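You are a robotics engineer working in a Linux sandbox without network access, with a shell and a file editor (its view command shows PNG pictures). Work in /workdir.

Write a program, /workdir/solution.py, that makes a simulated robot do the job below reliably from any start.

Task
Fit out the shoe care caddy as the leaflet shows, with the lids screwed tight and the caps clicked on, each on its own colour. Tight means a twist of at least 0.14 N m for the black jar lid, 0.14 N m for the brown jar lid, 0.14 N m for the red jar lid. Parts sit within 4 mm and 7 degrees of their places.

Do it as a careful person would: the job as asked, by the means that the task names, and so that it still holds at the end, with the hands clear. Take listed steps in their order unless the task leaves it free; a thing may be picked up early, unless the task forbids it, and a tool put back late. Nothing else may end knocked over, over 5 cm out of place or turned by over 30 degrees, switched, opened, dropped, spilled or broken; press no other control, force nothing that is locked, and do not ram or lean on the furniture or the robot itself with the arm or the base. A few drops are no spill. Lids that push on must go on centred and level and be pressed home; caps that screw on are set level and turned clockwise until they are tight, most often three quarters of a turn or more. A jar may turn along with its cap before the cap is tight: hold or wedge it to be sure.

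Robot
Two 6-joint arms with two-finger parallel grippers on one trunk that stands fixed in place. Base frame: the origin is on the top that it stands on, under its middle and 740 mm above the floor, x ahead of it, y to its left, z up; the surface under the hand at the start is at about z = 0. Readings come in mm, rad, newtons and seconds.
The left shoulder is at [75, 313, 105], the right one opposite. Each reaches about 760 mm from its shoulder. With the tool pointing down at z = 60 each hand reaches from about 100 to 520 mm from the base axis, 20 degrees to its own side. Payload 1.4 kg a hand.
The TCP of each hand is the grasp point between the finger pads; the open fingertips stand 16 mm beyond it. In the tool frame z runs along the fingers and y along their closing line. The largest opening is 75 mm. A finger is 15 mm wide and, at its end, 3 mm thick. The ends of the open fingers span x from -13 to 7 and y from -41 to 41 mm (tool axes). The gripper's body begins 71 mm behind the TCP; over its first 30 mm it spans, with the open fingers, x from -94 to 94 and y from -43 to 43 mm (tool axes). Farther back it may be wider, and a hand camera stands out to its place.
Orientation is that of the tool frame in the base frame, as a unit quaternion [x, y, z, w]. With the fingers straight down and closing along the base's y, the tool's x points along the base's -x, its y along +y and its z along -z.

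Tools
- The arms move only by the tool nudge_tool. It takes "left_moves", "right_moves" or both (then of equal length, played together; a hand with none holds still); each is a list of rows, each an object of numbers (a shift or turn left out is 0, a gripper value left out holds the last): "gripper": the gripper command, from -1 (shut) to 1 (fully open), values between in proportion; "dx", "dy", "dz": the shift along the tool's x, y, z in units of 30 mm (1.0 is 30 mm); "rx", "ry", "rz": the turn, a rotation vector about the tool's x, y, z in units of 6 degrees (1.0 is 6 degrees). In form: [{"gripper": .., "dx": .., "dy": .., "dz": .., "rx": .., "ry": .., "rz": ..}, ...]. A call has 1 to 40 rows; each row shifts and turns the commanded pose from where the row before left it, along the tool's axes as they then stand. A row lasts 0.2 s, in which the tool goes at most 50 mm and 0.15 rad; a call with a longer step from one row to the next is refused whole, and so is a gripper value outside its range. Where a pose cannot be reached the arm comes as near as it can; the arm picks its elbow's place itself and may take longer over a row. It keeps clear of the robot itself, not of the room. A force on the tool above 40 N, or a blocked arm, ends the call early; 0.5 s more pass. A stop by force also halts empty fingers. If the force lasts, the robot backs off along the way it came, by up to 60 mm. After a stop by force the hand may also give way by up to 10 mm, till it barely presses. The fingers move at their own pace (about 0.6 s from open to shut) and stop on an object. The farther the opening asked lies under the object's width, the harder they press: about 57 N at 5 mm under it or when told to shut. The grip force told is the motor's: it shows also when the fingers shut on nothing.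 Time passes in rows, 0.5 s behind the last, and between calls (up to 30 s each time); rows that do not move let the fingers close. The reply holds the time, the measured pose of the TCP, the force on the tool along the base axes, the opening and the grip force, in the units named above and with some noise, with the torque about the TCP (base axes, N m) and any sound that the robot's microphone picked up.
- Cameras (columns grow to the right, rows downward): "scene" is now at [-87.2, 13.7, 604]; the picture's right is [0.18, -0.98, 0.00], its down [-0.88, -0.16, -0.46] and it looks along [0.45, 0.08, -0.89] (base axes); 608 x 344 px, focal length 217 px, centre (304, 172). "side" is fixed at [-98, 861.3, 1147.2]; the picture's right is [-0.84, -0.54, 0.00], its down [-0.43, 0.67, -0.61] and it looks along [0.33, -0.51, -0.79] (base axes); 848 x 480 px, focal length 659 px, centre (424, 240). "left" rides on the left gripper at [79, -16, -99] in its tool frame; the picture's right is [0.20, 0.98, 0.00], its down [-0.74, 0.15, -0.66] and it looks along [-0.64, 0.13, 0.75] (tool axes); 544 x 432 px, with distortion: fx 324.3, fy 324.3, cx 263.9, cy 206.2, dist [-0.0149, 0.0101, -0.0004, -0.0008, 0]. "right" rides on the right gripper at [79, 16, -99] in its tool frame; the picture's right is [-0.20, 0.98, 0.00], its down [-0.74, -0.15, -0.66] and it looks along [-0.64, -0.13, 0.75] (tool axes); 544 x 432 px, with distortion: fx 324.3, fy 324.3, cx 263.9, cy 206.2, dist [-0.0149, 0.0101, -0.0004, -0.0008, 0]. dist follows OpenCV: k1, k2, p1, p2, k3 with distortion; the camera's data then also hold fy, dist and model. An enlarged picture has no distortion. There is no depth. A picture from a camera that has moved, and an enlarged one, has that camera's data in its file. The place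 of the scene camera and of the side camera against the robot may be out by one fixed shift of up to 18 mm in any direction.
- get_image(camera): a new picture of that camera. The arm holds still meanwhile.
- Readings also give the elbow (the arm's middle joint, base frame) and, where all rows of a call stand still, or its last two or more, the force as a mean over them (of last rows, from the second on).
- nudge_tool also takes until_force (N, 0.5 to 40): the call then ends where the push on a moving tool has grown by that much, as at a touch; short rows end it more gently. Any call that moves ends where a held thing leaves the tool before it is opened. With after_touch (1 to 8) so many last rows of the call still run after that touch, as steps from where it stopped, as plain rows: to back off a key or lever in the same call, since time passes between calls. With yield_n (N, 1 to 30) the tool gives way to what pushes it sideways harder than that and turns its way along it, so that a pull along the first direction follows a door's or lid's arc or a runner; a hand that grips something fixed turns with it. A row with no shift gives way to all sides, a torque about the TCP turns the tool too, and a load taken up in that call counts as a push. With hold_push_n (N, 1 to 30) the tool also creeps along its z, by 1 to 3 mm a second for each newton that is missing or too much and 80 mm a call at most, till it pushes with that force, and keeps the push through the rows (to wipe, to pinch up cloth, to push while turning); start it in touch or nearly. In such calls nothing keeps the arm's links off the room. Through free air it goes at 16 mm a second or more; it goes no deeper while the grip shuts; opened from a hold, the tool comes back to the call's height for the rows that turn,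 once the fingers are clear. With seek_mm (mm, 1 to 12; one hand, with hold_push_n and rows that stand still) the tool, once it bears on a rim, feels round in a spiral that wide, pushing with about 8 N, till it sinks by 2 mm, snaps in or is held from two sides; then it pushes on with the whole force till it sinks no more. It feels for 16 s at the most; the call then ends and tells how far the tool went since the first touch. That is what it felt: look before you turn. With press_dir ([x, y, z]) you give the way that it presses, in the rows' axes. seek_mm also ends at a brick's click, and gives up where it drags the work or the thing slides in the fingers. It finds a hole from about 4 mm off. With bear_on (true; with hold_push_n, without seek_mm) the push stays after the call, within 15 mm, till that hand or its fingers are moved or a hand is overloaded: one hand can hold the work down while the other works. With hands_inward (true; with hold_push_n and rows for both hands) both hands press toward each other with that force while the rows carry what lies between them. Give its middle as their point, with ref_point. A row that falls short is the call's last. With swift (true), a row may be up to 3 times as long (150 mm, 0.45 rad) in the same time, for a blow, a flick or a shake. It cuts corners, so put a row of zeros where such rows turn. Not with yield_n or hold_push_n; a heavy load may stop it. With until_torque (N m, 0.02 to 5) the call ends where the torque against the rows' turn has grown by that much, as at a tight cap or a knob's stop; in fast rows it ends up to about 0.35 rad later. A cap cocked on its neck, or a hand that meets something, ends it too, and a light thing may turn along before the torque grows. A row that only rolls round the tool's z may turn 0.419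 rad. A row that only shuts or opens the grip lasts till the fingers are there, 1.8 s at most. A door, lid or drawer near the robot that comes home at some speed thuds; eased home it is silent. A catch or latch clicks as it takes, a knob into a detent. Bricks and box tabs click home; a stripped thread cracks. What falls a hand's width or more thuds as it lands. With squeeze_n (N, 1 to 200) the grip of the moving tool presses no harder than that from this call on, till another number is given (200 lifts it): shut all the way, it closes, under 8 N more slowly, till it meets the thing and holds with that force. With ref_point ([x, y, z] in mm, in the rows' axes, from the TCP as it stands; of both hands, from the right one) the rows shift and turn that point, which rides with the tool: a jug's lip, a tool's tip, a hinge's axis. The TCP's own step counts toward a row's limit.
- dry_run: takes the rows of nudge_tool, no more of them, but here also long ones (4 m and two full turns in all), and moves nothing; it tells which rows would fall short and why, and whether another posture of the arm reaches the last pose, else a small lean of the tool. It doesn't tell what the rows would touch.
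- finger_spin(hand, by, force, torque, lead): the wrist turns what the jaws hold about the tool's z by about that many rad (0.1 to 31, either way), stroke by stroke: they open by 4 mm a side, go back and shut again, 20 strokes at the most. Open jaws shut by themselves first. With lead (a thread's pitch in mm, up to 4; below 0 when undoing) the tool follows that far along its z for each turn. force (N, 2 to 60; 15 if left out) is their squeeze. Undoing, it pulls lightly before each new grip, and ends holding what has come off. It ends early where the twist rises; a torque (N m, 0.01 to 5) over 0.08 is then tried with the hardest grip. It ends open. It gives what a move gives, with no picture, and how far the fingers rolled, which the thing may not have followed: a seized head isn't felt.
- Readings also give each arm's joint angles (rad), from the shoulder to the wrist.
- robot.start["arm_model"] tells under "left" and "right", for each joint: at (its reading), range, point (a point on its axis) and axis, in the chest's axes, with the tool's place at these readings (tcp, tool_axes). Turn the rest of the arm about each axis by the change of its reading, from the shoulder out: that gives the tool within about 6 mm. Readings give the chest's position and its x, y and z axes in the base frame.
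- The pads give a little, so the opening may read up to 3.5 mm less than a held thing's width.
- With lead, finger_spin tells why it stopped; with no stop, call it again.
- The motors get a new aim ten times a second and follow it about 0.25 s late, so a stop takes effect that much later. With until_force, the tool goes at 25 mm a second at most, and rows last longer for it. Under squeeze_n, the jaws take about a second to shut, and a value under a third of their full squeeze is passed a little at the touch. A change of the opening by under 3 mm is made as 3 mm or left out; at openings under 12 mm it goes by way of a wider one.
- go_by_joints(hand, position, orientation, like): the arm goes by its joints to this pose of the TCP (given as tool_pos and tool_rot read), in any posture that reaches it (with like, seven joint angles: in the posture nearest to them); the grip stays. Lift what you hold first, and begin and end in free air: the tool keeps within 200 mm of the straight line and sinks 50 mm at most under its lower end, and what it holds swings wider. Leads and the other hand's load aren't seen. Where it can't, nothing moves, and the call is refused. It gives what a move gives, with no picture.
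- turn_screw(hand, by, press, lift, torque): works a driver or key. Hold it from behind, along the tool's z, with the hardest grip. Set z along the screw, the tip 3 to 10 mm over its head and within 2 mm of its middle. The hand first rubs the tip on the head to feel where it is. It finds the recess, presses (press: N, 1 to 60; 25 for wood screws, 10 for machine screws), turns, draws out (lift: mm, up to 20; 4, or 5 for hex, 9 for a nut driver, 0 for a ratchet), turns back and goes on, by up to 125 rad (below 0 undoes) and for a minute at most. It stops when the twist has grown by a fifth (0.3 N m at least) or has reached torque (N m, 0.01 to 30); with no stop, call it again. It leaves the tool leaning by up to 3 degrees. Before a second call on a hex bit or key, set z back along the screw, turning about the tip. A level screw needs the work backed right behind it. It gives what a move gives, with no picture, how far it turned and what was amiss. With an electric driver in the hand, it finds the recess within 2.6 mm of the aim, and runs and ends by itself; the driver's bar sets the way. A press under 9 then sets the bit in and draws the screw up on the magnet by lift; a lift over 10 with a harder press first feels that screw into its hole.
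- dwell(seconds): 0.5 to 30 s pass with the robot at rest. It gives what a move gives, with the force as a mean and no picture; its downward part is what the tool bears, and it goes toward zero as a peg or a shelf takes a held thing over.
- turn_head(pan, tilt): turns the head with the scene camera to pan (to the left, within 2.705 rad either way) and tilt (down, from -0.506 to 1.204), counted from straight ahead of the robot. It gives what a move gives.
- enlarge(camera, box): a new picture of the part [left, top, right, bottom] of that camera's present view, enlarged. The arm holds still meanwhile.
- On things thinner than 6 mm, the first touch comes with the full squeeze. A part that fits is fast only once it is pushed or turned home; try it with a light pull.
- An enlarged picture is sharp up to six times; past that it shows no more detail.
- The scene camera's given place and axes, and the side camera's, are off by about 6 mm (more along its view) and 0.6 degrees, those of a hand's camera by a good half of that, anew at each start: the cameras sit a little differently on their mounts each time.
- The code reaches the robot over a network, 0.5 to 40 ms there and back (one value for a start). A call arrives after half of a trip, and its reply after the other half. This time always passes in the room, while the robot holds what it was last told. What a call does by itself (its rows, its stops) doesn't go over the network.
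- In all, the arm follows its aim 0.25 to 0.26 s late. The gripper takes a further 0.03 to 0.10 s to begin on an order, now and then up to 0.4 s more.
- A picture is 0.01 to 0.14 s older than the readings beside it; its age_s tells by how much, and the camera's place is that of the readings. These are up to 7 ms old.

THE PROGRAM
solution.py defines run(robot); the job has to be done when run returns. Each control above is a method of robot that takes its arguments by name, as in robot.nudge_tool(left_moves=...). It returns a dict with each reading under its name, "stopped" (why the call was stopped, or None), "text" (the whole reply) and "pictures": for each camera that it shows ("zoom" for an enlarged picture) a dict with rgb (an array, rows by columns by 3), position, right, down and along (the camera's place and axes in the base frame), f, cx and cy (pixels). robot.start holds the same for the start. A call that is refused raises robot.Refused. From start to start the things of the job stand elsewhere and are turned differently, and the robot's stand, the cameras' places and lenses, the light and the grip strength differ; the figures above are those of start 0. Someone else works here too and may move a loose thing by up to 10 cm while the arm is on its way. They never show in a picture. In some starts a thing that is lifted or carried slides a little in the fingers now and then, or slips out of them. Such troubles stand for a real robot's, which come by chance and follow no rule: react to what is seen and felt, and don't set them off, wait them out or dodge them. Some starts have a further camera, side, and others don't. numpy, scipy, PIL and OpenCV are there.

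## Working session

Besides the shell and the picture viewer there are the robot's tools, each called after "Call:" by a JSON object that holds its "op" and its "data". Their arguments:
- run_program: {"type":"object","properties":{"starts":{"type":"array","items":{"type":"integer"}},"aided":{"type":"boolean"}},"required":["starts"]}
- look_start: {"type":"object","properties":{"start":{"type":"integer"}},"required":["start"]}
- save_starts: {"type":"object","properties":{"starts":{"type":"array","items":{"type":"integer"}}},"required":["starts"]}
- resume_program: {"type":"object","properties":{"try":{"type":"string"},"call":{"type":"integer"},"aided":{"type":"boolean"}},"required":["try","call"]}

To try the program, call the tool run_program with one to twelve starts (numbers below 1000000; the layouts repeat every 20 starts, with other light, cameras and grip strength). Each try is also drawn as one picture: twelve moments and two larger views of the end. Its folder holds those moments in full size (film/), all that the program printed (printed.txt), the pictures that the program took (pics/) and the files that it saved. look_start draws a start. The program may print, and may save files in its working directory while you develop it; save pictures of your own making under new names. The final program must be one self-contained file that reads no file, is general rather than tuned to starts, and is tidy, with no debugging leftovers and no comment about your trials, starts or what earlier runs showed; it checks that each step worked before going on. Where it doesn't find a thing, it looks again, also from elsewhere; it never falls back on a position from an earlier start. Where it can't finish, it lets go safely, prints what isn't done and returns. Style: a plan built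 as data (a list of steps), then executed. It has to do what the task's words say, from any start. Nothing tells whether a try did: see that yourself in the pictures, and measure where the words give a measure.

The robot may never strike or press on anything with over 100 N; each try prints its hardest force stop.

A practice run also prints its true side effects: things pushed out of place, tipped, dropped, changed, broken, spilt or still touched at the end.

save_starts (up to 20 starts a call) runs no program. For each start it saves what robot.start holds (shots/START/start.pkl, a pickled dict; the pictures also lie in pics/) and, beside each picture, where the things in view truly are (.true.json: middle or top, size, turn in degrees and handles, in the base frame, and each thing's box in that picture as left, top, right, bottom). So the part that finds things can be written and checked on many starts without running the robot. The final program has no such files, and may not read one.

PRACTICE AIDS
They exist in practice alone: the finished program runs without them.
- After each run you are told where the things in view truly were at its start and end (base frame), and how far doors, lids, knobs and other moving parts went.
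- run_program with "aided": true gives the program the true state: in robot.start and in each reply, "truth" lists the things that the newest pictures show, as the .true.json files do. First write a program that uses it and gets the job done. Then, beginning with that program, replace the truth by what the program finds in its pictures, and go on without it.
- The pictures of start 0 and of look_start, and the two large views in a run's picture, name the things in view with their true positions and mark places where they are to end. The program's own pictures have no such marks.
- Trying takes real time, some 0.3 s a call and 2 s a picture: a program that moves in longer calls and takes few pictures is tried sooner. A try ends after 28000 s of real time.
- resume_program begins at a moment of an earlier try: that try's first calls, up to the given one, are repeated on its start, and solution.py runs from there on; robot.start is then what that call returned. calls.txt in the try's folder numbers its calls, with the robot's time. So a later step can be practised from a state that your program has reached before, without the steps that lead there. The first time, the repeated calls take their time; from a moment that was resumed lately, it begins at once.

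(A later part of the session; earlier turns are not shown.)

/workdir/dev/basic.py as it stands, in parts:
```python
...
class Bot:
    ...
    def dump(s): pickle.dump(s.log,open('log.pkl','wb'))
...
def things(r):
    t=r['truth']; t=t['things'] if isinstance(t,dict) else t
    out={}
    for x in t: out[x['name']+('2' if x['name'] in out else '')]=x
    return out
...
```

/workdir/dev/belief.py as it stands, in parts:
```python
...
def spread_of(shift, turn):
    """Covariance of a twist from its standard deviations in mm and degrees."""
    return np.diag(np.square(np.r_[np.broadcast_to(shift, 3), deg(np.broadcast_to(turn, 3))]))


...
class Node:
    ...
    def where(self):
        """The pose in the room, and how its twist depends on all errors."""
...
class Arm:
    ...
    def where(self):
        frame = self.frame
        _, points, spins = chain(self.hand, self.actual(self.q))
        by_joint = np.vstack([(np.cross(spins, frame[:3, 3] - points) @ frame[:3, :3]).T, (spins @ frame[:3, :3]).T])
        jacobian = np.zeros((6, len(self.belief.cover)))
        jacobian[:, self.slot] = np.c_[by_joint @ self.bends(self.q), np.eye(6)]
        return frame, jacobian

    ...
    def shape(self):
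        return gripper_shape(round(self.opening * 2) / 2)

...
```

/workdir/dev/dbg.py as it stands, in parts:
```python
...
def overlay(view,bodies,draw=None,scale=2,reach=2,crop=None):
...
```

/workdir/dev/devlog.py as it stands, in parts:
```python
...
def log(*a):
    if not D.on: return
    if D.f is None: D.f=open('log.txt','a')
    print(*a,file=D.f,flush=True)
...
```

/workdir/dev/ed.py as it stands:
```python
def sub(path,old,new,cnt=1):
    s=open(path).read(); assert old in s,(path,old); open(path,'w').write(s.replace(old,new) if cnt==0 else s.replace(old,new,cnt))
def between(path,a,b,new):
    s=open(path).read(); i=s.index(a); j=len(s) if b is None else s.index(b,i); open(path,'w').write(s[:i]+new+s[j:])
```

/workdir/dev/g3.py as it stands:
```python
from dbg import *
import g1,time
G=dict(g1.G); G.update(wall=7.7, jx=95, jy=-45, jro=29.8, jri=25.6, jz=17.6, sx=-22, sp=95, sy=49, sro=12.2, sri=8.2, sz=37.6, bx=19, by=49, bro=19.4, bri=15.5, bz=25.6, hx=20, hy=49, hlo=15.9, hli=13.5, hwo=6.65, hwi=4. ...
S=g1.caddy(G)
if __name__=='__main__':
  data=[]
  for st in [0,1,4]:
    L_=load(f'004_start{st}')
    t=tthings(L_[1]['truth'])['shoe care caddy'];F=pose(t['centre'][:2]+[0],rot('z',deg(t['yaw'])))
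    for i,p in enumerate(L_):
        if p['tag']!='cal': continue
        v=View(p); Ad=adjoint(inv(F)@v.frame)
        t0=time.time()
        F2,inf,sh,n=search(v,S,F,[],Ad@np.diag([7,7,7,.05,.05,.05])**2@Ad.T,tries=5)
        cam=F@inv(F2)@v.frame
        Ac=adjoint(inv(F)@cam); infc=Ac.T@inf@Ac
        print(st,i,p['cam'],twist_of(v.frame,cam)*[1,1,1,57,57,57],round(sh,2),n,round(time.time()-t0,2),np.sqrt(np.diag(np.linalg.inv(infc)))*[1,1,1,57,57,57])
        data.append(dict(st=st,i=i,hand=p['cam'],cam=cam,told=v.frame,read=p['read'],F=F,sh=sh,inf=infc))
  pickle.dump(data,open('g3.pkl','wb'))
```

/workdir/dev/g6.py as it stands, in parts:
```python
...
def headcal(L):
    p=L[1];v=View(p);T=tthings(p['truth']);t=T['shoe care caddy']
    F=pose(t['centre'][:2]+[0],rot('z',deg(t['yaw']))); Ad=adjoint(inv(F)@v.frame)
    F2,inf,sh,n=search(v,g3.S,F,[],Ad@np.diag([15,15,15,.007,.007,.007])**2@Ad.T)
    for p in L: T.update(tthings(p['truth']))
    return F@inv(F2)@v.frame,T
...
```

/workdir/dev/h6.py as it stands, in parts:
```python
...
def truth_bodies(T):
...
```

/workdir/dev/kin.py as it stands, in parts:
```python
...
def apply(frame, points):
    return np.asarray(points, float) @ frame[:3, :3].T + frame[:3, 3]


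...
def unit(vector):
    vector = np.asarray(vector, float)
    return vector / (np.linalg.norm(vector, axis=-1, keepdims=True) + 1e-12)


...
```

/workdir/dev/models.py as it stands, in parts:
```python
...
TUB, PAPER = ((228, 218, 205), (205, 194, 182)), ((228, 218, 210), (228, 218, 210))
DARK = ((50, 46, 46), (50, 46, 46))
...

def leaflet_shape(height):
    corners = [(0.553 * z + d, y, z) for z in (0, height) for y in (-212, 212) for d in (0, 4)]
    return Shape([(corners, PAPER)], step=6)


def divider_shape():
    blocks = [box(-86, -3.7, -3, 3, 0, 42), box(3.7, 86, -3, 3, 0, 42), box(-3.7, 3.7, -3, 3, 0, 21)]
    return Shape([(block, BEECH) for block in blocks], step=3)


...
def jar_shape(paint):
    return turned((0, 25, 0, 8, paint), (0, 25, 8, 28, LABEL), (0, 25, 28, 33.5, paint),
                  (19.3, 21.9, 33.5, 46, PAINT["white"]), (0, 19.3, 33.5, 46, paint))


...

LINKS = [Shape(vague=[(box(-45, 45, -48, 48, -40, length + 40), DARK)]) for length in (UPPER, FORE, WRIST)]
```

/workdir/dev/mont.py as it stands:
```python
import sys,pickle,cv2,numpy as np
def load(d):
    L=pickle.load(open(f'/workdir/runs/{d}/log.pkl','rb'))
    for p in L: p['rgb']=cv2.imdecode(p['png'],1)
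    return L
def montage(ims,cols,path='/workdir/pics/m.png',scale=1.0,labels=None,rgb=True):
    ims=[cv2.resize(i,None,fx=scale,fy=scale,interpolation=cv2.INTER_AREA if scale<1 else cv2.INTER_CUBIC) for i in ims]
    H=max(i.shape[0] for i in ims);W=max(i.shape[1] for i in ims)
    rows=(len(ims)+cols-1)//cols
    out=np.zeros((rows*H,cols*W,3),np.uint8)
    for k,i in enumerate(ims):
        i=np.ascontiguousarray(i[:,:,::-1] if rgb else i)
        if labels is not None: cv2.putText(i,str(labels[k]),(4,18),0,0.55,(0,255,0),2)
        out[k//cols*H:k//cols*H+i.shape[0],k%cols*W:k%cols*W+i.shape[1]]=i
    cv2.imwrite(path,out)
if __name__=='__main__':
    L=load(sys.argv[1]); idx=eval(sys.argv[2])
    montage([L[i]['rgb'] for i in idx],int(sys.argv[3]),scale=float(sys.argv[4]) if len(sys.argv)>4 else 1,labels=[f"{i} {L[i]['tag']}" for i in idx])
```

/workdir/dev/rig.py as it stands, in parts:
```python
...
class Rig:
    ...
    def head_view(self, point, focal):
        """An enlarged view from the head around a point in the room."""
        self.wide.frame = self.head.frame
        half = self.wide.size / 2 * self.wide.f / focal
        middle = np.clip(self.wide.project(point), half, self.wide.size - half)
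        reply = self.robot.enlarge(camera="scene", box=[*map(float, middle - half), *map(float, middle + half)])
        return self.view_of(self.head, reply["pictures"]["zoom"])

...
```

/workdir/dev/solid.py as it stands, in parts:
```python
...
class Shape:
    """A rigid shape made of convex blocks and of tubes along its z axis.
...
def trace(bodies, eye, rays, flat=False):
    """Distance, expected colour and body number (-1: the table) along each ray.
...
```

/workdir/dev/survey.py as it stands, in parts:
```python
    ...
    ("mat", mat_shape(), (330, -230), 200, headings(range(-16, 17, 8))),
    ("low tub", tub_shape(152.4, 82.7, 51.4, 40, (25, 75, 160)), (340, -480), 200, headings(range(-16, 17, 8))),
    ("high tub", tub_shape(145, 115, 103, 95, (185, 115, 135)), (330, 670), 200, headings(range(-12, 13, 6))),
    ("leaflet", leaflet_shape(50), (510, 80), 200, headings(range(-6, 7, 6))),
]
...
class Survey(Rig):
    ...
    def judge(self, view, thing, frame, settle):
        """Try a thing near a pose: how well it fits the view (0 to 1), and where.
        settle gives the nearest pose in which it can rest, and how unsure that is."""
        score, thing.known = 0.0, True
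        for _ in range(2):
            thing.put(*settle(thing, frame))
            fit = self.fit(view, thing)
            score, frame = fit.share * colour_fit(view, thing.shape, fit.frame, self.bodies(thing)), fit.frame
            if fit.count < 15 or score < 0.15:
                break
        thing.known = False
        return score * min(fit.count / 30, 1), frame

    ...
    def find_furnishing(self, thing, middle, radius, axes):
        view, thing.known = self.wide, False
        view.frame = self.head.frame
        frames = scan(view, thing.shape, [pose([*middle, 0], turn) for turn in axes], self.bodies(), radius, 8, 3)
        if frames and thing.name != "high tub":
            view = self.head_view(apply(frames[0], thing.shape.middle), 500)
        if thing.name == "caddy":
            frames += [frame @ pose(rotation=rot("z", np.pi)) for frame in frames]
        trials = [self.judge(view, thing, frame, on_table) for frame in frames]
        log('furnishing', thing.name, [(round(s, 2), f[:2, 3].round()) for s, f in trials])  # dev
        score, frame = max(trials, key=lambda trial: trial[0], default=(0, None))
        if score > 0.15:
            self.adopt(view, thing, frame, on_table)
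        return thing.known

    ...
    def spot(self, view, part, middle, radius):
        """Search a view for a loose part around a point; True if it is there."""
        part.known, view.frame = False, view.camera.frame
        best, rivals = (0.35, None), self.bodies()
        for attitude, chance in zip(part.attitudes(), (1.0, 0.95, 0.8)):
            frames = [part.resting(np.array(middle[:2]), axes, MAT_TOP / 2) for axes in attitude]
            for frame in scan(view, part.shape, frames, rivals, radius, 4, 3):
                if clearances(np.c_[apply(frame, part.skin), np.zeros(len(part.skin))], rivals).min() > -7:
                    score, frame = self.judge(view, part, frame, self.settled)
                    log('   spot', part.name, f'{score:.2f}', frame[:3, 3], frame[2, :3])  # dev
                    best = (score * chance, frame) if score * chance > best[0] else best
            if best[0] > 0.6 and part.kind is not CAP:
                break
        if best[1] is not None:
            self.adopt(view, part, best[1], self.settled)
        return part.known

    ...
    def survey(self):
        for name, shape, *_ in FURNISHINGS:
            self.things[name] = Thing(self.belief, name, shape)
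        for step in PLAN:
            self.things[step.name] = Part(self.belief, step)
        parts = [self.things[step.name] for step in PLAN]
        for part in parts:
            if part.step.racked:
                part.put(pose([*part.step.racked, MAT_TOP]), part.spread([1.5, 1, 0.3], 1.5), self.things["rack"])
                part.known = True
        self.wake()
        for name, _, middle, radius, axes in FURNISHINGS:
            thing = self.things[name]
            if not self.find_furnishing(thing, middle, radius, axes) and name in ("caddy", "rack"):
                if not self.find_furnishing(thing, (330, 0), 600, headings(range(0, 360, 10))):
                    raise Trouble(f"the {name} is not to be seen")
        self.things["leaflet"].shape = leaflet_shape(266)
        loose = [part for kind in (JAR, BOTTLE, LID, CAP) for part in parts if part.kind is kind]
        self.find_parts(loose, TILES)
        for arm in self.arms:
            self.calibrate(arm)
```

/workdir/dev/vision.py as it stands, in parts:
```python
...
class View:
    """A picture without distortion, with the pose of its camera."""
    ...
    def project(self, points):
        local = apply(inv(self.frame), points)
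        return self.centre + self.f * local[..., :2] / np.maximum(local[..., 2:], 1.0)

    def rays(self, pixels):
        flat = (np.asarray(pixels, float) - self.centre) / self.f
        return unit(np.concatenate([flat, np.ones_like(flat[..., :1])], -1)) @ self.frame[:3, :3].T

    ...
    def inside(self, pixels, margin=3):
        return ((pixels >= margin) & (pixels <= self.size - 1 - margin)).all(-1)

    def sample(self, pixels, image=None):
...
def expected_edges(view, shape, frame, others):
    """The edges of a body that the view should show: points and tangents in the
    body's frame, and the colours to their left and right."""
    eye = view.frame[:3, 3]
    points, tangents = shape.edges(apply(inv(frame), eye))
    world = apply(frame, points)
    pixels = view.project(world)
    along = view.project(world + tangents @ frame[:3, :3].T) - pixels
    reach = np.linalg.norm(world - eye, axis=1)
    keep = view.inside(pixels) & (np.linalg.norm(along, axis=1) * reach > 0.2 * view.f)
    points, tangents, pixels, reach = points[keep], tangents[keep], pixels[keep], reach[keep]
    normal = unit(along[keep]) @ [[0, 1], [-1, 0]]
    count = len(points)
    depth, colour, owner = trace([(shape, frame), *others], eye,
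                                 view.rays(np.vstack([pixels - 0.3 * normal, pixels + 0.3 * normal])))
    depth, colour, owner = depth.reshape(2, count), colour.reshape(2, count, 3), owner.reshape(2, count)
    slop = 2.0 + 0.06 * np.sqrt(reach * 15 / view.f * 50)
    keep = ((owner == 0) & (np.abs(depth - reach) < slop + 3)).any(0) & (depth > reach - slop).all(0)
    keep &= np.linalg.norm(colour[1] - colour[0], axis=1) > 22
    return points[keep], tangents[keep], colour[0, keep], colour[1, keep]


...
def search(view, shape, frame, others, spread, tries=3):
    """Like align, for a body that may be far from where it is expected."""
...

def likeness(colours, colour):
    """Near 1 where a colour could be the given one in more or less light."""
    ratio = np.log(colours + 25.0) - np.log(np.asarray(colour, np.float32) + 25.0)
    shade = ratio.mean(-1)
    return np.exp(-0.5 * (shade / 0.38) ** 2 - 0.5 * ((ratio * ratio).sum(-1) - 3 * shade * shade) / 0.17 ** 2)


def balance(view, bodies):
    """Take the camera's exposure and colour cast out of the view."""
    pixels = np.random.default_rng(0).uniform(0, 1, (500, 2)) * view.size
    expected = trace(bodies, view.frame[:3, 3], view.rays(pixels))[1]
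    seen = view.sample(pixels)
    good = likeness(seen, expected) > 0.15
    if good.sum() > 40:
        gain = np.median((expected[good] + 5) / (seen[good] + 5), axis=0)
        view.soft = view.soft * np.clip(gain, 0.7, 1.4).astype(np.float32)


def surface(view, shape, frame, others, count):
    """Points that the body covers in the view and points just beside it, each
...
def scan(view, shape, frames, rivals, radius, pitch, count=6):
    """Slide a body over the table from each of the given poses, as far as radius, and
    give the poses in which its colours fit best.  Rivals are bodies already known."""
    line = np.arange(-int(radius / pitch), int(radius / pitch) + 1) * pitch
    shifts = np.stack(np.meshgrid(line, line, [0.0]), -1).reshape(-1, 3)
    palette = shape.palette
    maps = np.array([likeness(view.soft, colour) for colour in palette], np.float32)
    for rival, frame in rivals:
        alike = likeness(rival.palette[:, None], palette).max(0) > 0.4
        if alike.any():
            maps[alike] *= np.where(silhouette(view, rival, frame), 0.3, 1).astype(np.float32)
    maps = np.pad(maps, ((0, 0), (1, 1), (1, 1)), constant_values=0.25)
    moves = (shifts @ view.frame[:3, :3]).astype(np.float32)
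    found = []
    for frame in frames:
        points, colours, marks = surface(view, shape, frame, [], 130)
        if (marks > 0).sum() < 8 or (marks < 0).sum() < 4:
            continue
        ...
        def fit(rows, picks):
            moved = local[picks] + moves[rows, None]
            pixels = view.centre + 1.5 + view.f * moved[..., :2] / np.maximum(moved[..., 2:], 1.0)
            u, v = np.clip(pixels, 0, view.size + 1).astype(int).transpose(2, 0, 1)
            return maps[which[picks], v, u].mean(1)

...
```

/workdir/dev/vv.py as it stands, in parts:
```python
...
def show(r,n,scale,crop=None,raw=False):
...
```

```bash
cd /workdir/dev; cat > t2.py <<'EOF'
from dbg import *
from models import *
import g6,h6,collections
C=collections.defaultdict(list)
for st in [0,1,2,3,4,5,7,8,9,10]:
    L=load(f'005_start{st}'); cam,T=g6.headcal(L); B=h6.truth_bodies(T)
    for i in (1,2,3):
        v=View(L[i],cam); raw=v.soft.copy(); balance(v,list(B.values())); g=(v.soft.mean((0,1))/raw.mean((0,1)))
        if i==2: print(st,'gain',g,end=' ')
        px=np.random.default_rng(0).uniform(0,1,(6000,2))*v.size
        r=[trace(list(B.values()),cam[:3,3],v.rays(px+d),flat=True) for d in([0,0],[2,2],[-2,-2],[2,-2],[-2,2])]
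        ok=np.all([(x[1]==r[0][1]).all(1) for x in r],0); s=v.sample(px)
        for u in np.unique(r[0][1][ok],axis=0):
            j=ok&(r[0][1]==u).all(1); C[tuple(u.astype(int).tolist())].append((st,s[j]))
print()
rows=[]
for k in sorted(C):
    a=np.vstack([x[1] for x in C[k]])
    if len(a)<40: continue
    l=likeness(a,k); print(k,len(a),np.median(a,0).round(),'lik',np.percentile(l,[10,50]).round(2),' | '.join(str(np.median(np.vstack([x[1] for x in C[k] if x[0]==s]),0).astype(int)) for s in sorted({x[0] for x in C[k]})[:7]))
pickle.dump(dict(C),open('t2.pkl','wb'))
EOF
OMP_NUM_THREADS=1 python t2.py
```

```text
0 gain [1.17 1.18 1.15] 1 gain [1.15 1.24 1.19] 2 gain [1.05 1.11 0.98] 3 gain [1.15 1.14 1.01] 4 gain [1.03 1.06 1.01] 5 gain [1.3  1.36 1.19] 7 gain [1.05 1.12 1.04] 8 gain [1.35 1.4  1.27] 9 gain [1.4  1.4  1.34] 10 gain [1.4 1.4 1.4] 
(32, 29, 29) 129 [29. 21. 21.] lik [0.39 0.78] [33 26 23] | [33 24 22] | [26 18 18] | [27 24 26] | [28 21 20] | [20 16 16] | [29 21 18]
(34, 66, 123) 132 [ 25.  62. 121.] lik [0.19 0.55] [18 40 83] | [ 24  58 103] | [23 50 97] | [ 24  62 120] | [ 31  86 172] | [ 30  73 144] | [ 18  53 119]
(48, 45, 48) 721 [50. 47. 54.] lik [0.87 0.93] [51 50 54] | [51 50 54] | [52 51 59] | [53 53 59] | [53 52 55] | [48 44 47] | [48 41 43]
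(78, 42, 26) 4614 [78. 39. 22.] lik [0.33 0.7 ] [99 52 28] | [71 35 18] | [65 31 16] | [66 33 19] | [74 39 23] | [83 42 24] | [67 31 17]
(80, 48, 34) 11614 [81. 48. 33.] lik [0.43 0.83] [70 42 28] | [94 57 38] | [76 44 30] | [80 49 35] | [76 46 32] | [84 52 36] | [97 58 39]
(90, 50, 12) 381 [49. 18.  2.] lik [0.03 0.29] [41 12  1] | [53 18  2] | [49 19  2] | [50 18  2] | [46 16  1] | [60 24  3] | [69 27  3]
(95, 55, 26) 65 [78. 45. 22.] lik [0.16 0.74] [87 52 25] | [74 41 20] | [92 59 29] | [81 48 27] | [51 31 17] | [83 48 26] | [41 22 11]
(98, 89, 81) 48 [95. 90. 82.] lik [0.88 0.97] [94 89 82] | [91 83 74] | [84 78 72] | [94 90 83] | [96 93 84] | [96 87 77] | [105  99  94]
(122, 115, 117) 8191 [124. 117. 115.] lik [0.54 0.93] [111 105 104] | [138 128 123] | [130 121 120] | [124 117 115] | [125 118 119] | [119 115 114] | [134 125 121]
(130, 64, 27) 203 [131.  60.  21.] lik [0.48 0.77] [132  58  19] | [153  71  25] | [146  70  26] | [127  57  20] | [139  64  22] | [114  49  20] | [150  70  28]
(130, 82, 58) 1045 [143.  93.  65.] lik [0.81 0.94] [130  81  54] | [152 101  69] | [135  86  61] | [144  94  66] | [142  91  64] | [150  98  66] | [148  95  66]
(140, 30, 32) 136 [140.  22.  21.] lik [0.18 0.45] [165  25  24] | [139  23  18] | [132  20  18] | [149  33  27] | [177  28  26] | [154  21  20] | [132  20  17]
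(145, 98, 55) 453 [143.  92.  49.] lik [0.49 0.86] [158 104  55] | [148  95  50] | [151  98  53] | [133  86  46] | [149  99  52] | [146  97  52] | [156 100  54]
(166, 89, 42) 479 [166.  91.  48.] lik [0.59 0.89] [160  85  36] | [171  96  55] | [156  81  36] | [168  97  60] | [163  92  53] | [181 100  52] | [182 100  49]
(168, 134, 94) 163 [158. 123.  84.] lik [0.66 0.93] [183 150 104] | [154 121  85] | [142 102  70] | [154 116  77] | [170 135  94] | [164 128  88] | [146 107  71]
(180, 138, 90) 117324 [183. 142. 104.] lik [0.01 0.47] [186 143 101] | [182 140  98] | [182 142 104] | [182 142 102] | [185 142 101] | [179 140 104] | [182 144 105]
(182, 141, 88) 5427 [186. 143.  91.] lik [0.47 0.84] [196 153  95] | [186 142  86] | [178 137  89] | [195 147  91] | [190 147  93] | [187 148  98] | [178 137  89]
(198, 48, 55) 733 [196.  50.  55.] lik [0.58 0.91] [202  53  59] | [180  48  53] | [186  51  59] | [194  53  59] | [194  51  55] | [201  50  56] | [197  45  51]
(212, 202, 192) 253 [199. 192. 176.] lik [0.54 0.88] [247 246 236] | [222 213 193] | [198 192 176] | [239 215 194] | [196 196 183] | [196 186 171] | [187 181 175]
(218, 150, 30) 608 [212. 147.  29.] lik [0.49 0.86] [249 165  26] | [208 147  30] | [202 149  29] | [220 151  29] | [196 159  29] | [206 146  31] | [188 143  40]
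(231, 211, 159) 278 [225. 206. 151.] lik [0.91 0.97] [218 191 141] | [220 209 168] | [218 201 152] | [247 228 171] | [237 219 165] | [238 213 152] | [212 200 148]
```

```bash
cd /workdir/dev; for s in 0 1 3 5 8; do echo == $s; grep "spot blue" ../runs/m${s}_/log.txt | head -7; done; echo; grep "spot brown lid" ../runs/m7_/log.txt | head -5;  grep "spot brown lid" ../runs/m2_/log.txt | head -5; grep "spot white cap" ../runs/m2_/log.txt | head -8; grep "spot red" ../runs/m10_/log.txt | head -8; python - <<'EOF'
from vv import *
montage([show(f'm{s}_',9,1.4,crop=[100,0,520,300]) for s in (0,1,3,2,7,10)],3)
EOF
```

```text
== 0
   spot blue bottle 0.34 [ 452.05 -280.65    7.94] [ 0. -0.  1.]
   spot blue bottle 0.38 [ 449.12 -277.82   18.69] [0.   1.   0.06]
   spot blue bottle 0.19 [ 446.6  -276.56  101.05] [-0.  0. -1.]
   spot blue cap 0.21 [ 426.85 -119.06    8.  ] [-0. -0.  1.]
   spot blue cap 0.21 [ 439.23 -113.63   22.9 ] [-0.  1.  0.]
   spot blue cap 0.02 [445.56 -67.98  22.84] [ 0.  1. -0.]
   spot blue cap 0.02 [439.4  -91.81  22.82] [-0.  1.  0.]
== 1
   spot blue bottle 0.33 [ 428.64 -408.73    7.93] [ 0. -0.  1.]
   spot blue bottle 0.29 [ 425.89 -403.98   20.11] [0.  1.  0.1]
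   spot blue bottle 0.20 [ 421.63 -400.81  101.02] [-0.  0. -1.]
   spot blue cap 0.65 [ 497.03 -272.27   -0.04] [-0.  0.  1.]
   spot blue cap 0.28 [ 490.66 -453.97    0.08] [ 0. -0.  1.]
   spot blue cap 0.47 [ 501.72 -262.04   14.89] [-0.  1.  0.]
   spot blue cap 0.33 [ 491.05 -281.73   14.9 ] [-0.  1.  0.]
== 3
   spot blue bottle 0.10 [ 389.58 -275.58    7.83] [-0.  0.  1.]
   spot blue cap 0.72 [ 497.04 -147.54   -0.03] [0. 0. 1.]
   spot blue cap 0.31 [ 452.1  -309.79    4.38] [ 0.2  -0.1   0.97]
   spot blue cap 0.29 [ 484.85 -159.72   14.91] [-0.  1. -0.]
   spot blue cap 0.39 [ 496.05 -134.49   14.91] [0. 1. 0.]
   spot blue cap 0.47 [ 495.8  -158.48   14.9 ] [-0.  1.  0.]
   spot blue cap 0.49 [ 497.18 -147.65   23.94] [ 0. -0. -1.]
== 5
   spot blue bottle 0.28 [ 389.5  -319.63    3.66] [ 0.   -0.02  1.  ]
   spot blue cap 0.75 [ 477.03 -197.18   -0.01] [ 0. -0.  1.]
   spot blue cap 0.64 [ 485.63 -200.44   14.84] [-0.  1.  0.]
   spot blue cap 0.65 [ 485.62 -200.67   14.82] [-0.  1.  0.]
   spot blue cap 0.62 [ 485.8  -199.93   14.85] [-0.  1.  0.]
   spot blue cap 0.53 [ 477.07 -197.11   23.95] [ 0. -0. -1.]
   spot blue bottle 0.05 [107.32 191.75   0.02] [-0.  0.  1.]
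== 8
   spot blue bottle 0.33 [ 430.12 -294.53    7.92] [ 0. -0.  1.]
   spot blue bottle 0.29 [ 419.76 -292.65   18.74] [ 0.    0.99 -0.12]
   spot blue bottle 0.19 [ 423.52 -289.64  100.95] [ 0.  0. -1.]
   spot blue cap 0.71 [ 546.62 -168.23    0.02] [ 0. -0.  1.]
   spot blue cap 0.63 [ 555.32 -171.07   14.83] [-0.  1.  0.]
   spot blue cap 0.62 [ 555.44 -170.72   14.84] [-0.  1.  0.]
   spot blue cap 0.63 [ 555.3  -171.11   14.82] [-0.  1.  0.]

   spot brown lid 0.32 [ 243.71 -407.16    8.  ] [ 0. -0.  1.]
   spot brown lid 0.02 [ 180.08 -138.79    0.03] [ 0. -0.  1.]
   spot brown lid 0.22 [320.11  12.87   0.01] [-0.  0.  1.]
   spot brown lid 0.08 [ 246.34 -428.39   34.54] [0. 1. 0.]
   spot brown lid 0.10 [ 296.24 -442.89   34.91] [ 0.  1. -0.]
   spot brown lid 0.41 [ 247.94 -428.68    4.36] [-0.02  0.05  1.  ]
   spot brown lid 0.06 [ 222.23 -142.86   -0.26] [ 0. -0.  1.]
   spot brown lid 0.04 [461.93  -8.12  -0.02] [-0. -0.  1.]
   spot brown lid 0.11 [ 258.2  -453.25   31.56] [-0.    1.    0.03]
   spot brown lid 0.16 [ 228.52 -429.66   30.36] [ 0.    1.   -0.04]
   spot white cap 0.33 [ 536.45 -500.13    0.04] [-0. -0.  1.]
   spot white cap 0.22 [ 227.63 -488.95    0.03] [-0. -0.  1.]
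   spot white cap 0.22 [ 347.24 -496.76   -0.02] [0. 0. 1.]
   spot white cap 0.34 [ 318.21 -477.17   14.99] [ 0.  1. -0.]
   spot white cap 0.32 [ 271.75 -476.69   15.01] [-0.  1. -0.]
   spot white cap 0.30 [ 271.3  -476.75   15.01] [-0.  1. -0.]
   spot white cap 0.27 [ 536.51 -500.3    24.  ] [-0.  0. -1.]
   spot white cap 0.14 [ 283.6  -499.42   24.19] [ 0.  0. -1.]
   spot red jar 0.54 [ 294.06 -264.46    7.39] [0. 0. 1.]
   spot red jar 0.23 [181.96 -76.48   7.27] [ 0.28 -0.1   0.95]
   spot red jar 0.00 [ 140. -228.    0.] [0. 0. 1.]
   spot red jar 0.04 [202.76 -73.19  32.87] [0. 1. 0.]
   spot red jar 0.04 [203.11 -67.63  32.91] [0. 1. 0.]
   spot red jar 0.11 [188.46 -83.47  33.04] [-0.  1.  0.]
   spot red jar 0.84 [169.75 -72.22  49.26] [ 0.06 -0.01 -1.  ]
   spot red jar 0.19 [ 289.18 -260.26   53.97] [-0. -0. -1.]
```

View /workdir/pics/m.png

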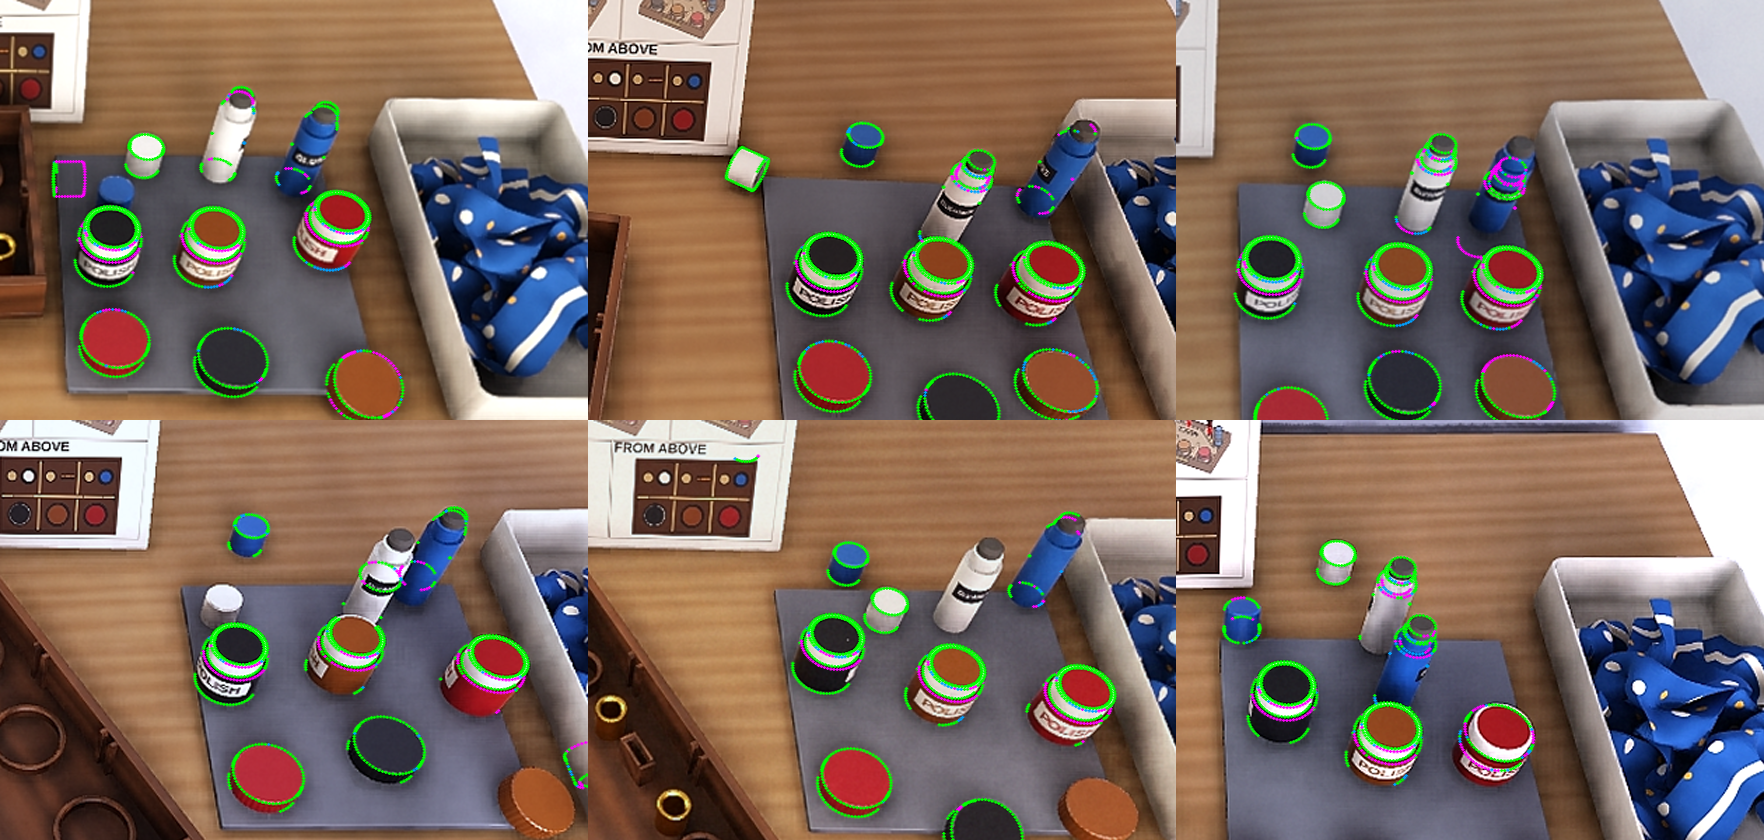

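```bash
cd /workdir/dev; python - <<'EOF'
from ed import *
between('vision.py','    keep = view.inside(pixels) & (np.linalg.norm(along','    keep &= np.linalg.norm(colour[1]','''    sine = np.linalg.norm(along, axis=1) * reach / view.f
    keep = view.inside(pixels) & (sine > 0.2)
    points, tangents, pixels, reach, sine = points[keep], tangents[keep], pixels[keep], reach[keep], sine[keep]
    normal = unit(along[keep]) @ [[0, 1], [-1, 0]]
    count = len(points)
    depth, colour, owner = trace([(shape, frame), *others], eye,
                                 view.rays(np.vstack([pixels - 0.3 * normal, pixels + 0.3 * normal])))
    depth, colour, owner = depth.reshape(2, count), colour.reshape(2, count, 3), owner.reshape(2, count)
    grazing = (tangents[:, 2] == 1) & (len(shape.tubes) > 0)
    slop = 2.0 + np.sqrt(reach / view.f) * np.where(grazing, 4.0 / sine, 1.6)
    keep = ((owner == 0) & (np.abs(depth - reach) < slop + 3)).any(0) & (depth > reach - slop).all(0)
''')
between('vision.py','def likeness','def balance','''def likeness(colours, colour):
    """Near 1 where a colour could be the given one in more or less light, or more vivid."""
    expected = np.log(np.asarray(colour, np.float32) + 25.0)
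    ratio, tint = np.log(colours + 25.0) - expected, expected - expected.mean(-1, keepdims=True)
    shade = ratio.mean(-1, keepdims=True)
    vivid = np.clip((ratio * tint).sum(-1, keepdims=True) / ((tint * tint).sum(-1, keepdims=True) + 1e-6), 0, 0.3)
    return np.exp(-0.5 * (shade[..., 0] / 0.42) ** 2 - 0.5 * ((ratio - shade - vivid * tint) ** 2).sum(-1) / 0.17 ** 2)


''')
sub('vision.py','''        alike = likeness(rival.palette[:, None], palette).max(0) > 0.4
''','''        alike = ~(likeness(rival.colours.reshape(-1, 1, 3), palette) < 0.4).all(0)
''')
sub('models.py','(140, 30, 32)','(142, 26, 27)'); sub('models.py','(32, 29, 29)','(30, 25, 25)'); sub('models.py','(34, 66, 123)','(29, 64, 123)'); sub('models.py','(90, 50, 12)','(62, 28, 6)')
sub('models.py','LABEL','ANY',0)
sub('models.py','(0, 25, 28, 33.5, paint),','(0, 25, 28, 33.5, (paint[1], paint[1])),')
between('models.py','def leaflet_shape','def divider_shape','''def leaflet_shape():
    foot, rest = ([(0.553 * z + d, y, z) for z in span for y in (-212, 212) for d in (0, 4)]
                  for span in ((0, 60), (60, 266)))
    return Shape([(foot, PAPER)], step=5, vague=[(rest, ANY)])


''')
sub('models.py','length + 40), DARK)','length + 40), ANY)')
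sub('survey.py','leaflet_shape(50), (510, 80), 200','leaflet_shape(), (470, 80), 140')
sub('survey.py','''        self.things["leaflet"].shape = leaflet_shape(266)
''','')
sub('survey.py','(340, -480), 200','(340, -480), 140'); sub('survey.py','(330, 670), 200','(330, 670), 140')
sub('survey.py','min(fit.count / 30, 1)','min(fit.count / (15 + 0.1 * len(thing.shape.points)), 1)')
sub('survey.py','(1.0, 0.95, 0.8)','(1.0, 0.95, 0.7)')
sub('survey.py','best[0] > 0.6 and','best[0] > 0.5 and')
sub('survey.py','''        if frames and thing.name != "high tub":
            view = self.head_view(apply(frames[0], thing.shape.middle), 500)''','''        if frames:
            view = self.head_view(frames[0][:3, 3] if thing.name == "leaflet" else apply(frames[0], thing.shape.middle), 500)''')
sub('mock.py','>3: out','>7: out')
EOF
export OMP_NUM_THREADS=1; (python mock.py "[0,1,2,3,4]" > /tmp/a.txt 2>&1 &  python mock.py "[5,7,8,9,10]" >/tmp/b.txt 2>&1; wait); cat /tmp/a.txt /tmp/b.txt; grep -h "furn.*\(leaf\|tub\)" ../runs/m[0-4]_/log.txt | sed 's/array//g'| cut -c1-250; python - <<'EOF'
import glob,collections
for f in sorted(glob.glob('/workdir/runs/m*_/log.txt')):
    S=collections.defaultdict(list)
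    for l in open(f):
        if l.startswith('   spot'):
            w=l.split(); p=[float(x) for x in l.split('[')[1].split(']')[0].split()]; S[w[1]+' '+w[2]].append((float(w[3]),p))
    o=[]
    for n,v in S.items():
        v.sort(key=lambda e:-e[0]); far=[s for s,p in v if abs(p[0]-v[0][1][0])+abs(p[1]-v[0][1][1])>60]
        o.append(f'{n[:3]}{n.split()[1][0]} {v[0][0]:.2f}/{max(far,default=0):.2f}')
    print(f[-11:-9],' '.join(o))
EOF
```

```text
0 38s 10 ['blue bottle [ 49. -24. -38.]']
1 32s 10 []
2 56s 14 ['brown lid [-5. -6. -2.]', 'blue bottle [ 27. -21. -25.]', 'MISSING white cap']
3 52s 14 ['MISSING blue bottle']
4 33s 10 []
5 41s 11 []
7 58s 14 ['MISSING brown lid', 'blue bottle [ 30. -23. -28.]']
8 39s 11 []
9 36s 10 ['blue bottle [ 57. -29. -45.]', 'red dauber [-5. -0.  5.]']
10 41s 14 ['blue bottle [107. 117. -45.]', 'MISSING blue cap']
furnishing low tub [(0.25, ([ 368., -439.])), (0.25, ([ 368., -439.])), (0.25, ([ 368., -439.]))]
furnishing high tub [(0.34, ([359., 697.])), (0.34, ([359., 697.])), (0.34, ([359., 697.]))]
furnishing leaflet [(0.55, ([535., 113.])), (0.35, ([547., 252.])), (0.55, ([535., 113.]))]
furnishing low tub [(0.24, ([ 360., -525.])), (0.24, ([ 360., -525.])), (0.24, ([ 360., -525.]))]
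furnishing high tub [(0.37, ([351., 612.])), (0.37, ([351., 612.])), (0.37, ([351., 612.]))]
furnishing leaflet [(0.55, ([506.,  50.])), (0.31, ([659.,  91.])), (0.31, ([659.,  91.]))]
furnishing low tub [(0.22, ([ 370., -544.])), (0.22, ([ 370., -544.])), (0.22, ([ 370., -544.]))]
furnishing high tub [(0.35, ([363., 594.])), (0.34, ([363., 594.])), (0.34, ([363., 594.]))]
furnishing leaflet [(0.64, ([536.,  47.])), (0.64, ([536.,  47.])), (0.44, ([539., 147.]))]
furnishing low tub [(0.22, ([ 361., -429.])), (0.22, ([ 361., -429.])), (0.22, ([ 361., -429.]))]
furnishing high tub [(0.39, ([337., 707.])), (0.39, ([337., 707.])), (0.39, ([337., 707.]))]
furnishing leaflet [(0.64, ([498., 154.])), (0.64, ([498., 154.])), (0.23, ([609., 194.]))]
furnishing low tub [(0.23, ([ 367., -439.])), (0.23, ([ 367., -439.])), (0.23, ([ 367., -439.]))]
furnishing high tub [(0.23, ([356., 695.])), (0.24, ([356., 695.])), (0.23, ([356., 695.]))]
furnishing leaflet [(0.57, ([520., 110.])), (0.57, ([520., 110.])), (0.57, ([520., 110.]))]
m0 blaj 0.57/0.00 broj 0.58/0.18 redj 0.59/0.13 whib 0.50/0.17 blub 0.43/0.27 blal 0.62/0.00 brol 0.39/0.18 redl 0.79/0.00 whic 0.66/0.09 bluc 0.47/0.27
10 blaj 0.68/0.15 broj 0.71/0.33 redj 0.72/0.21 whib 0.52/0.10 blub 0.43/0.41 blal 0.66/0.06 brol 0.55/0.16 redl 0.81/0.00 whic 0.75/0.16 bluc 0.34/0.24
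m1 blaj 0.69/0.12 broj 0.72/0.00 redj 0.70/0.11 whib 0.55/0.14 blub 0.38/0.28 blal 0.67/0.00 brol 0.60/0.03 redl 0.78/0.00 whic 0.74/0.00 bluc 0.65/0.00
m2 blaj 0.68/0.10 broj 0.67/0.05 redj 0.68/0.11 whib 0.60/0.02 blub 0.55/0.11 blal 0.64/0.00 brol 0.43/0.14 redl 0.87/0.00 whic 0.31/0.24 bluc 0.75/0.00
m3 blaj 0.65/0.00 broj 0.60/0.00 redj 0.62/0.13 whib 0.53/0.11 blub 0.33/0.26 blal 0.55/0.00 brol 0.35/0.00 redl 0.64/0.00 whic 0.64/0.18 bluc 0.72/0.45
m4 blaj 0.65/0.00 broj 0.60/0.14 redj 0.61/0.15 whib 0.45/0.27 blub 0.51/0.22 blal 0.60/0.00 brol 0.39/0.07 redl 0.62/0.00 whic 0.53/0.14 bluc 0.75/0.00
m5 blaj 0.63/0.38 broj 0.63/0.14 redj 0.61/0.14 whib 0.44/0.10 blub 0.38/0.06 blal 0.55/0.00 brol 0.54/0.00 redl 0.73/0.00 whic 0.58/0.14 bluc 0.79/0.00
m7 blaj 0.70/0.12 broj 0.67/0.18 redj 0.66/0.10 whib 0.57/0.09 blub 0.43/0.26 blal 0.77/0.00 brol 0.30/0.26 redl 0.88/0.00 whic 0.70/0.27 bluc 0.74/0.00
m8 blaj 0.66/0.00 broj 0.71/0.12 redj 0.73/0.12 whib 0.58/0.24 blub 0.41/0.20 blal 0.66/0.00 brol 0.44/0.00 redl 0.78/0.00 whic 0.72/0.09 bluc 0.80/0.00
m9 blaj 0.58/0.00 broj 0.59/0.13 redj 0.62/0.12 whib 0.69/0.40 blub 0.38/0.21 blal 0.58/0.00 brol 0.51/0.10 redl 0.78/0.00 whic 0.60/0.15 bluc 0.48/0.47
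```

```bash
cd /workdir/dev; cat > t3.py <<'EOF'
from vv import *
import g6,h6
ims=[]
for st in [0,2,3,7,9,10]:
    L=load(f'005_start{st}'); cam,T=g6.headcal(L); B=h6.truth_bodies(T)
    v=View(L[2],cam); balance(v,list(B.values())); o=[]
    for n in ['blue gloss bottle','white cleaner bottle','brown jar lid','brown polish jar']:
        if n not in B: continue
        S,F=B[n]; oth=[b for k,b in B.items() if k!=n]
        F,_,sh,cnt=search(v,S,F,oth,spread_of([4,4,.5],[.1,.1,.01])); B[n]=(S,F)
        p,c,m=surface(v,S,F,oth,300); l=likeness(v.sample(v.project(apply(F,p))),c)
        o.append(f'{n[:9]} sh {sh:.2f} n {cnt} on {np.sqrt(l[m>0]).mean():.2f} bes {l[m<0].mean():.2f}')
    print(st,' | '.join(o))
    c=v.project(B['brown polish jar'][1][:3,3]); cr=[c[0]-50,max(c[1]-130,0),c[0]+130,c[1]+110]
    ims.append(overlay(v,list(B.values()),scale=3,crop=cr))
montage(ims,3)
EOF
OMP_NUM_THREADS=1 python t3.py
```

```text
0 blue glos sh 0.59 n 177 on 0.76 bes 0.08 | white cle sh 0.69 n 177 on 0.91 bes 0.29 | brown pol sh 0.83 n 246 on 0.72 bes 0.09
2 blue glos sh 0.59 n 164 on 0.75 bes 0.11 | white cle sh 0.78 n 157 on 0.91 bes 0.25 | brown pol sh 0.86 n 243 on 0.80 bes 0.13
3 blue glos sh 0.38 n 177 on 0.73 bes 0.11 | white cle sh 0.69 n 178 on 0.92 bes 0.27 | brown jar sh 0.40 n 126 on 0.68 bes 0.00 | brown pol sh 0.82 n 243 on 0.70 bes 0.08
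7 blue glos sh 0.61 n 182 on 0.78 bes 0.06 | white cle sh 0.72 n 178 on 0.91 bes 0.27 | brown jar sh 0.37 n 123 on 0.92 bes 0.24 | brown pol sh 0.89 n 243 on 0.79 bes 0.12
9 blue glos sh 0.49 n 178 on 0.76 bes 0.12 | brown jar sh 0.40 n 124 on 0.74 bes 0.01 | brown pol sh 0.81 n 245 on 0.70 bes 0.06
10 blue glos sh 0.61 n 163 on 0.78 bes 0.19 | white cle sh 0.67 n 163 on 0.80 bes 0.27 | brown pol sh 0.91 n 239 on 0.76 bes 0.02
```

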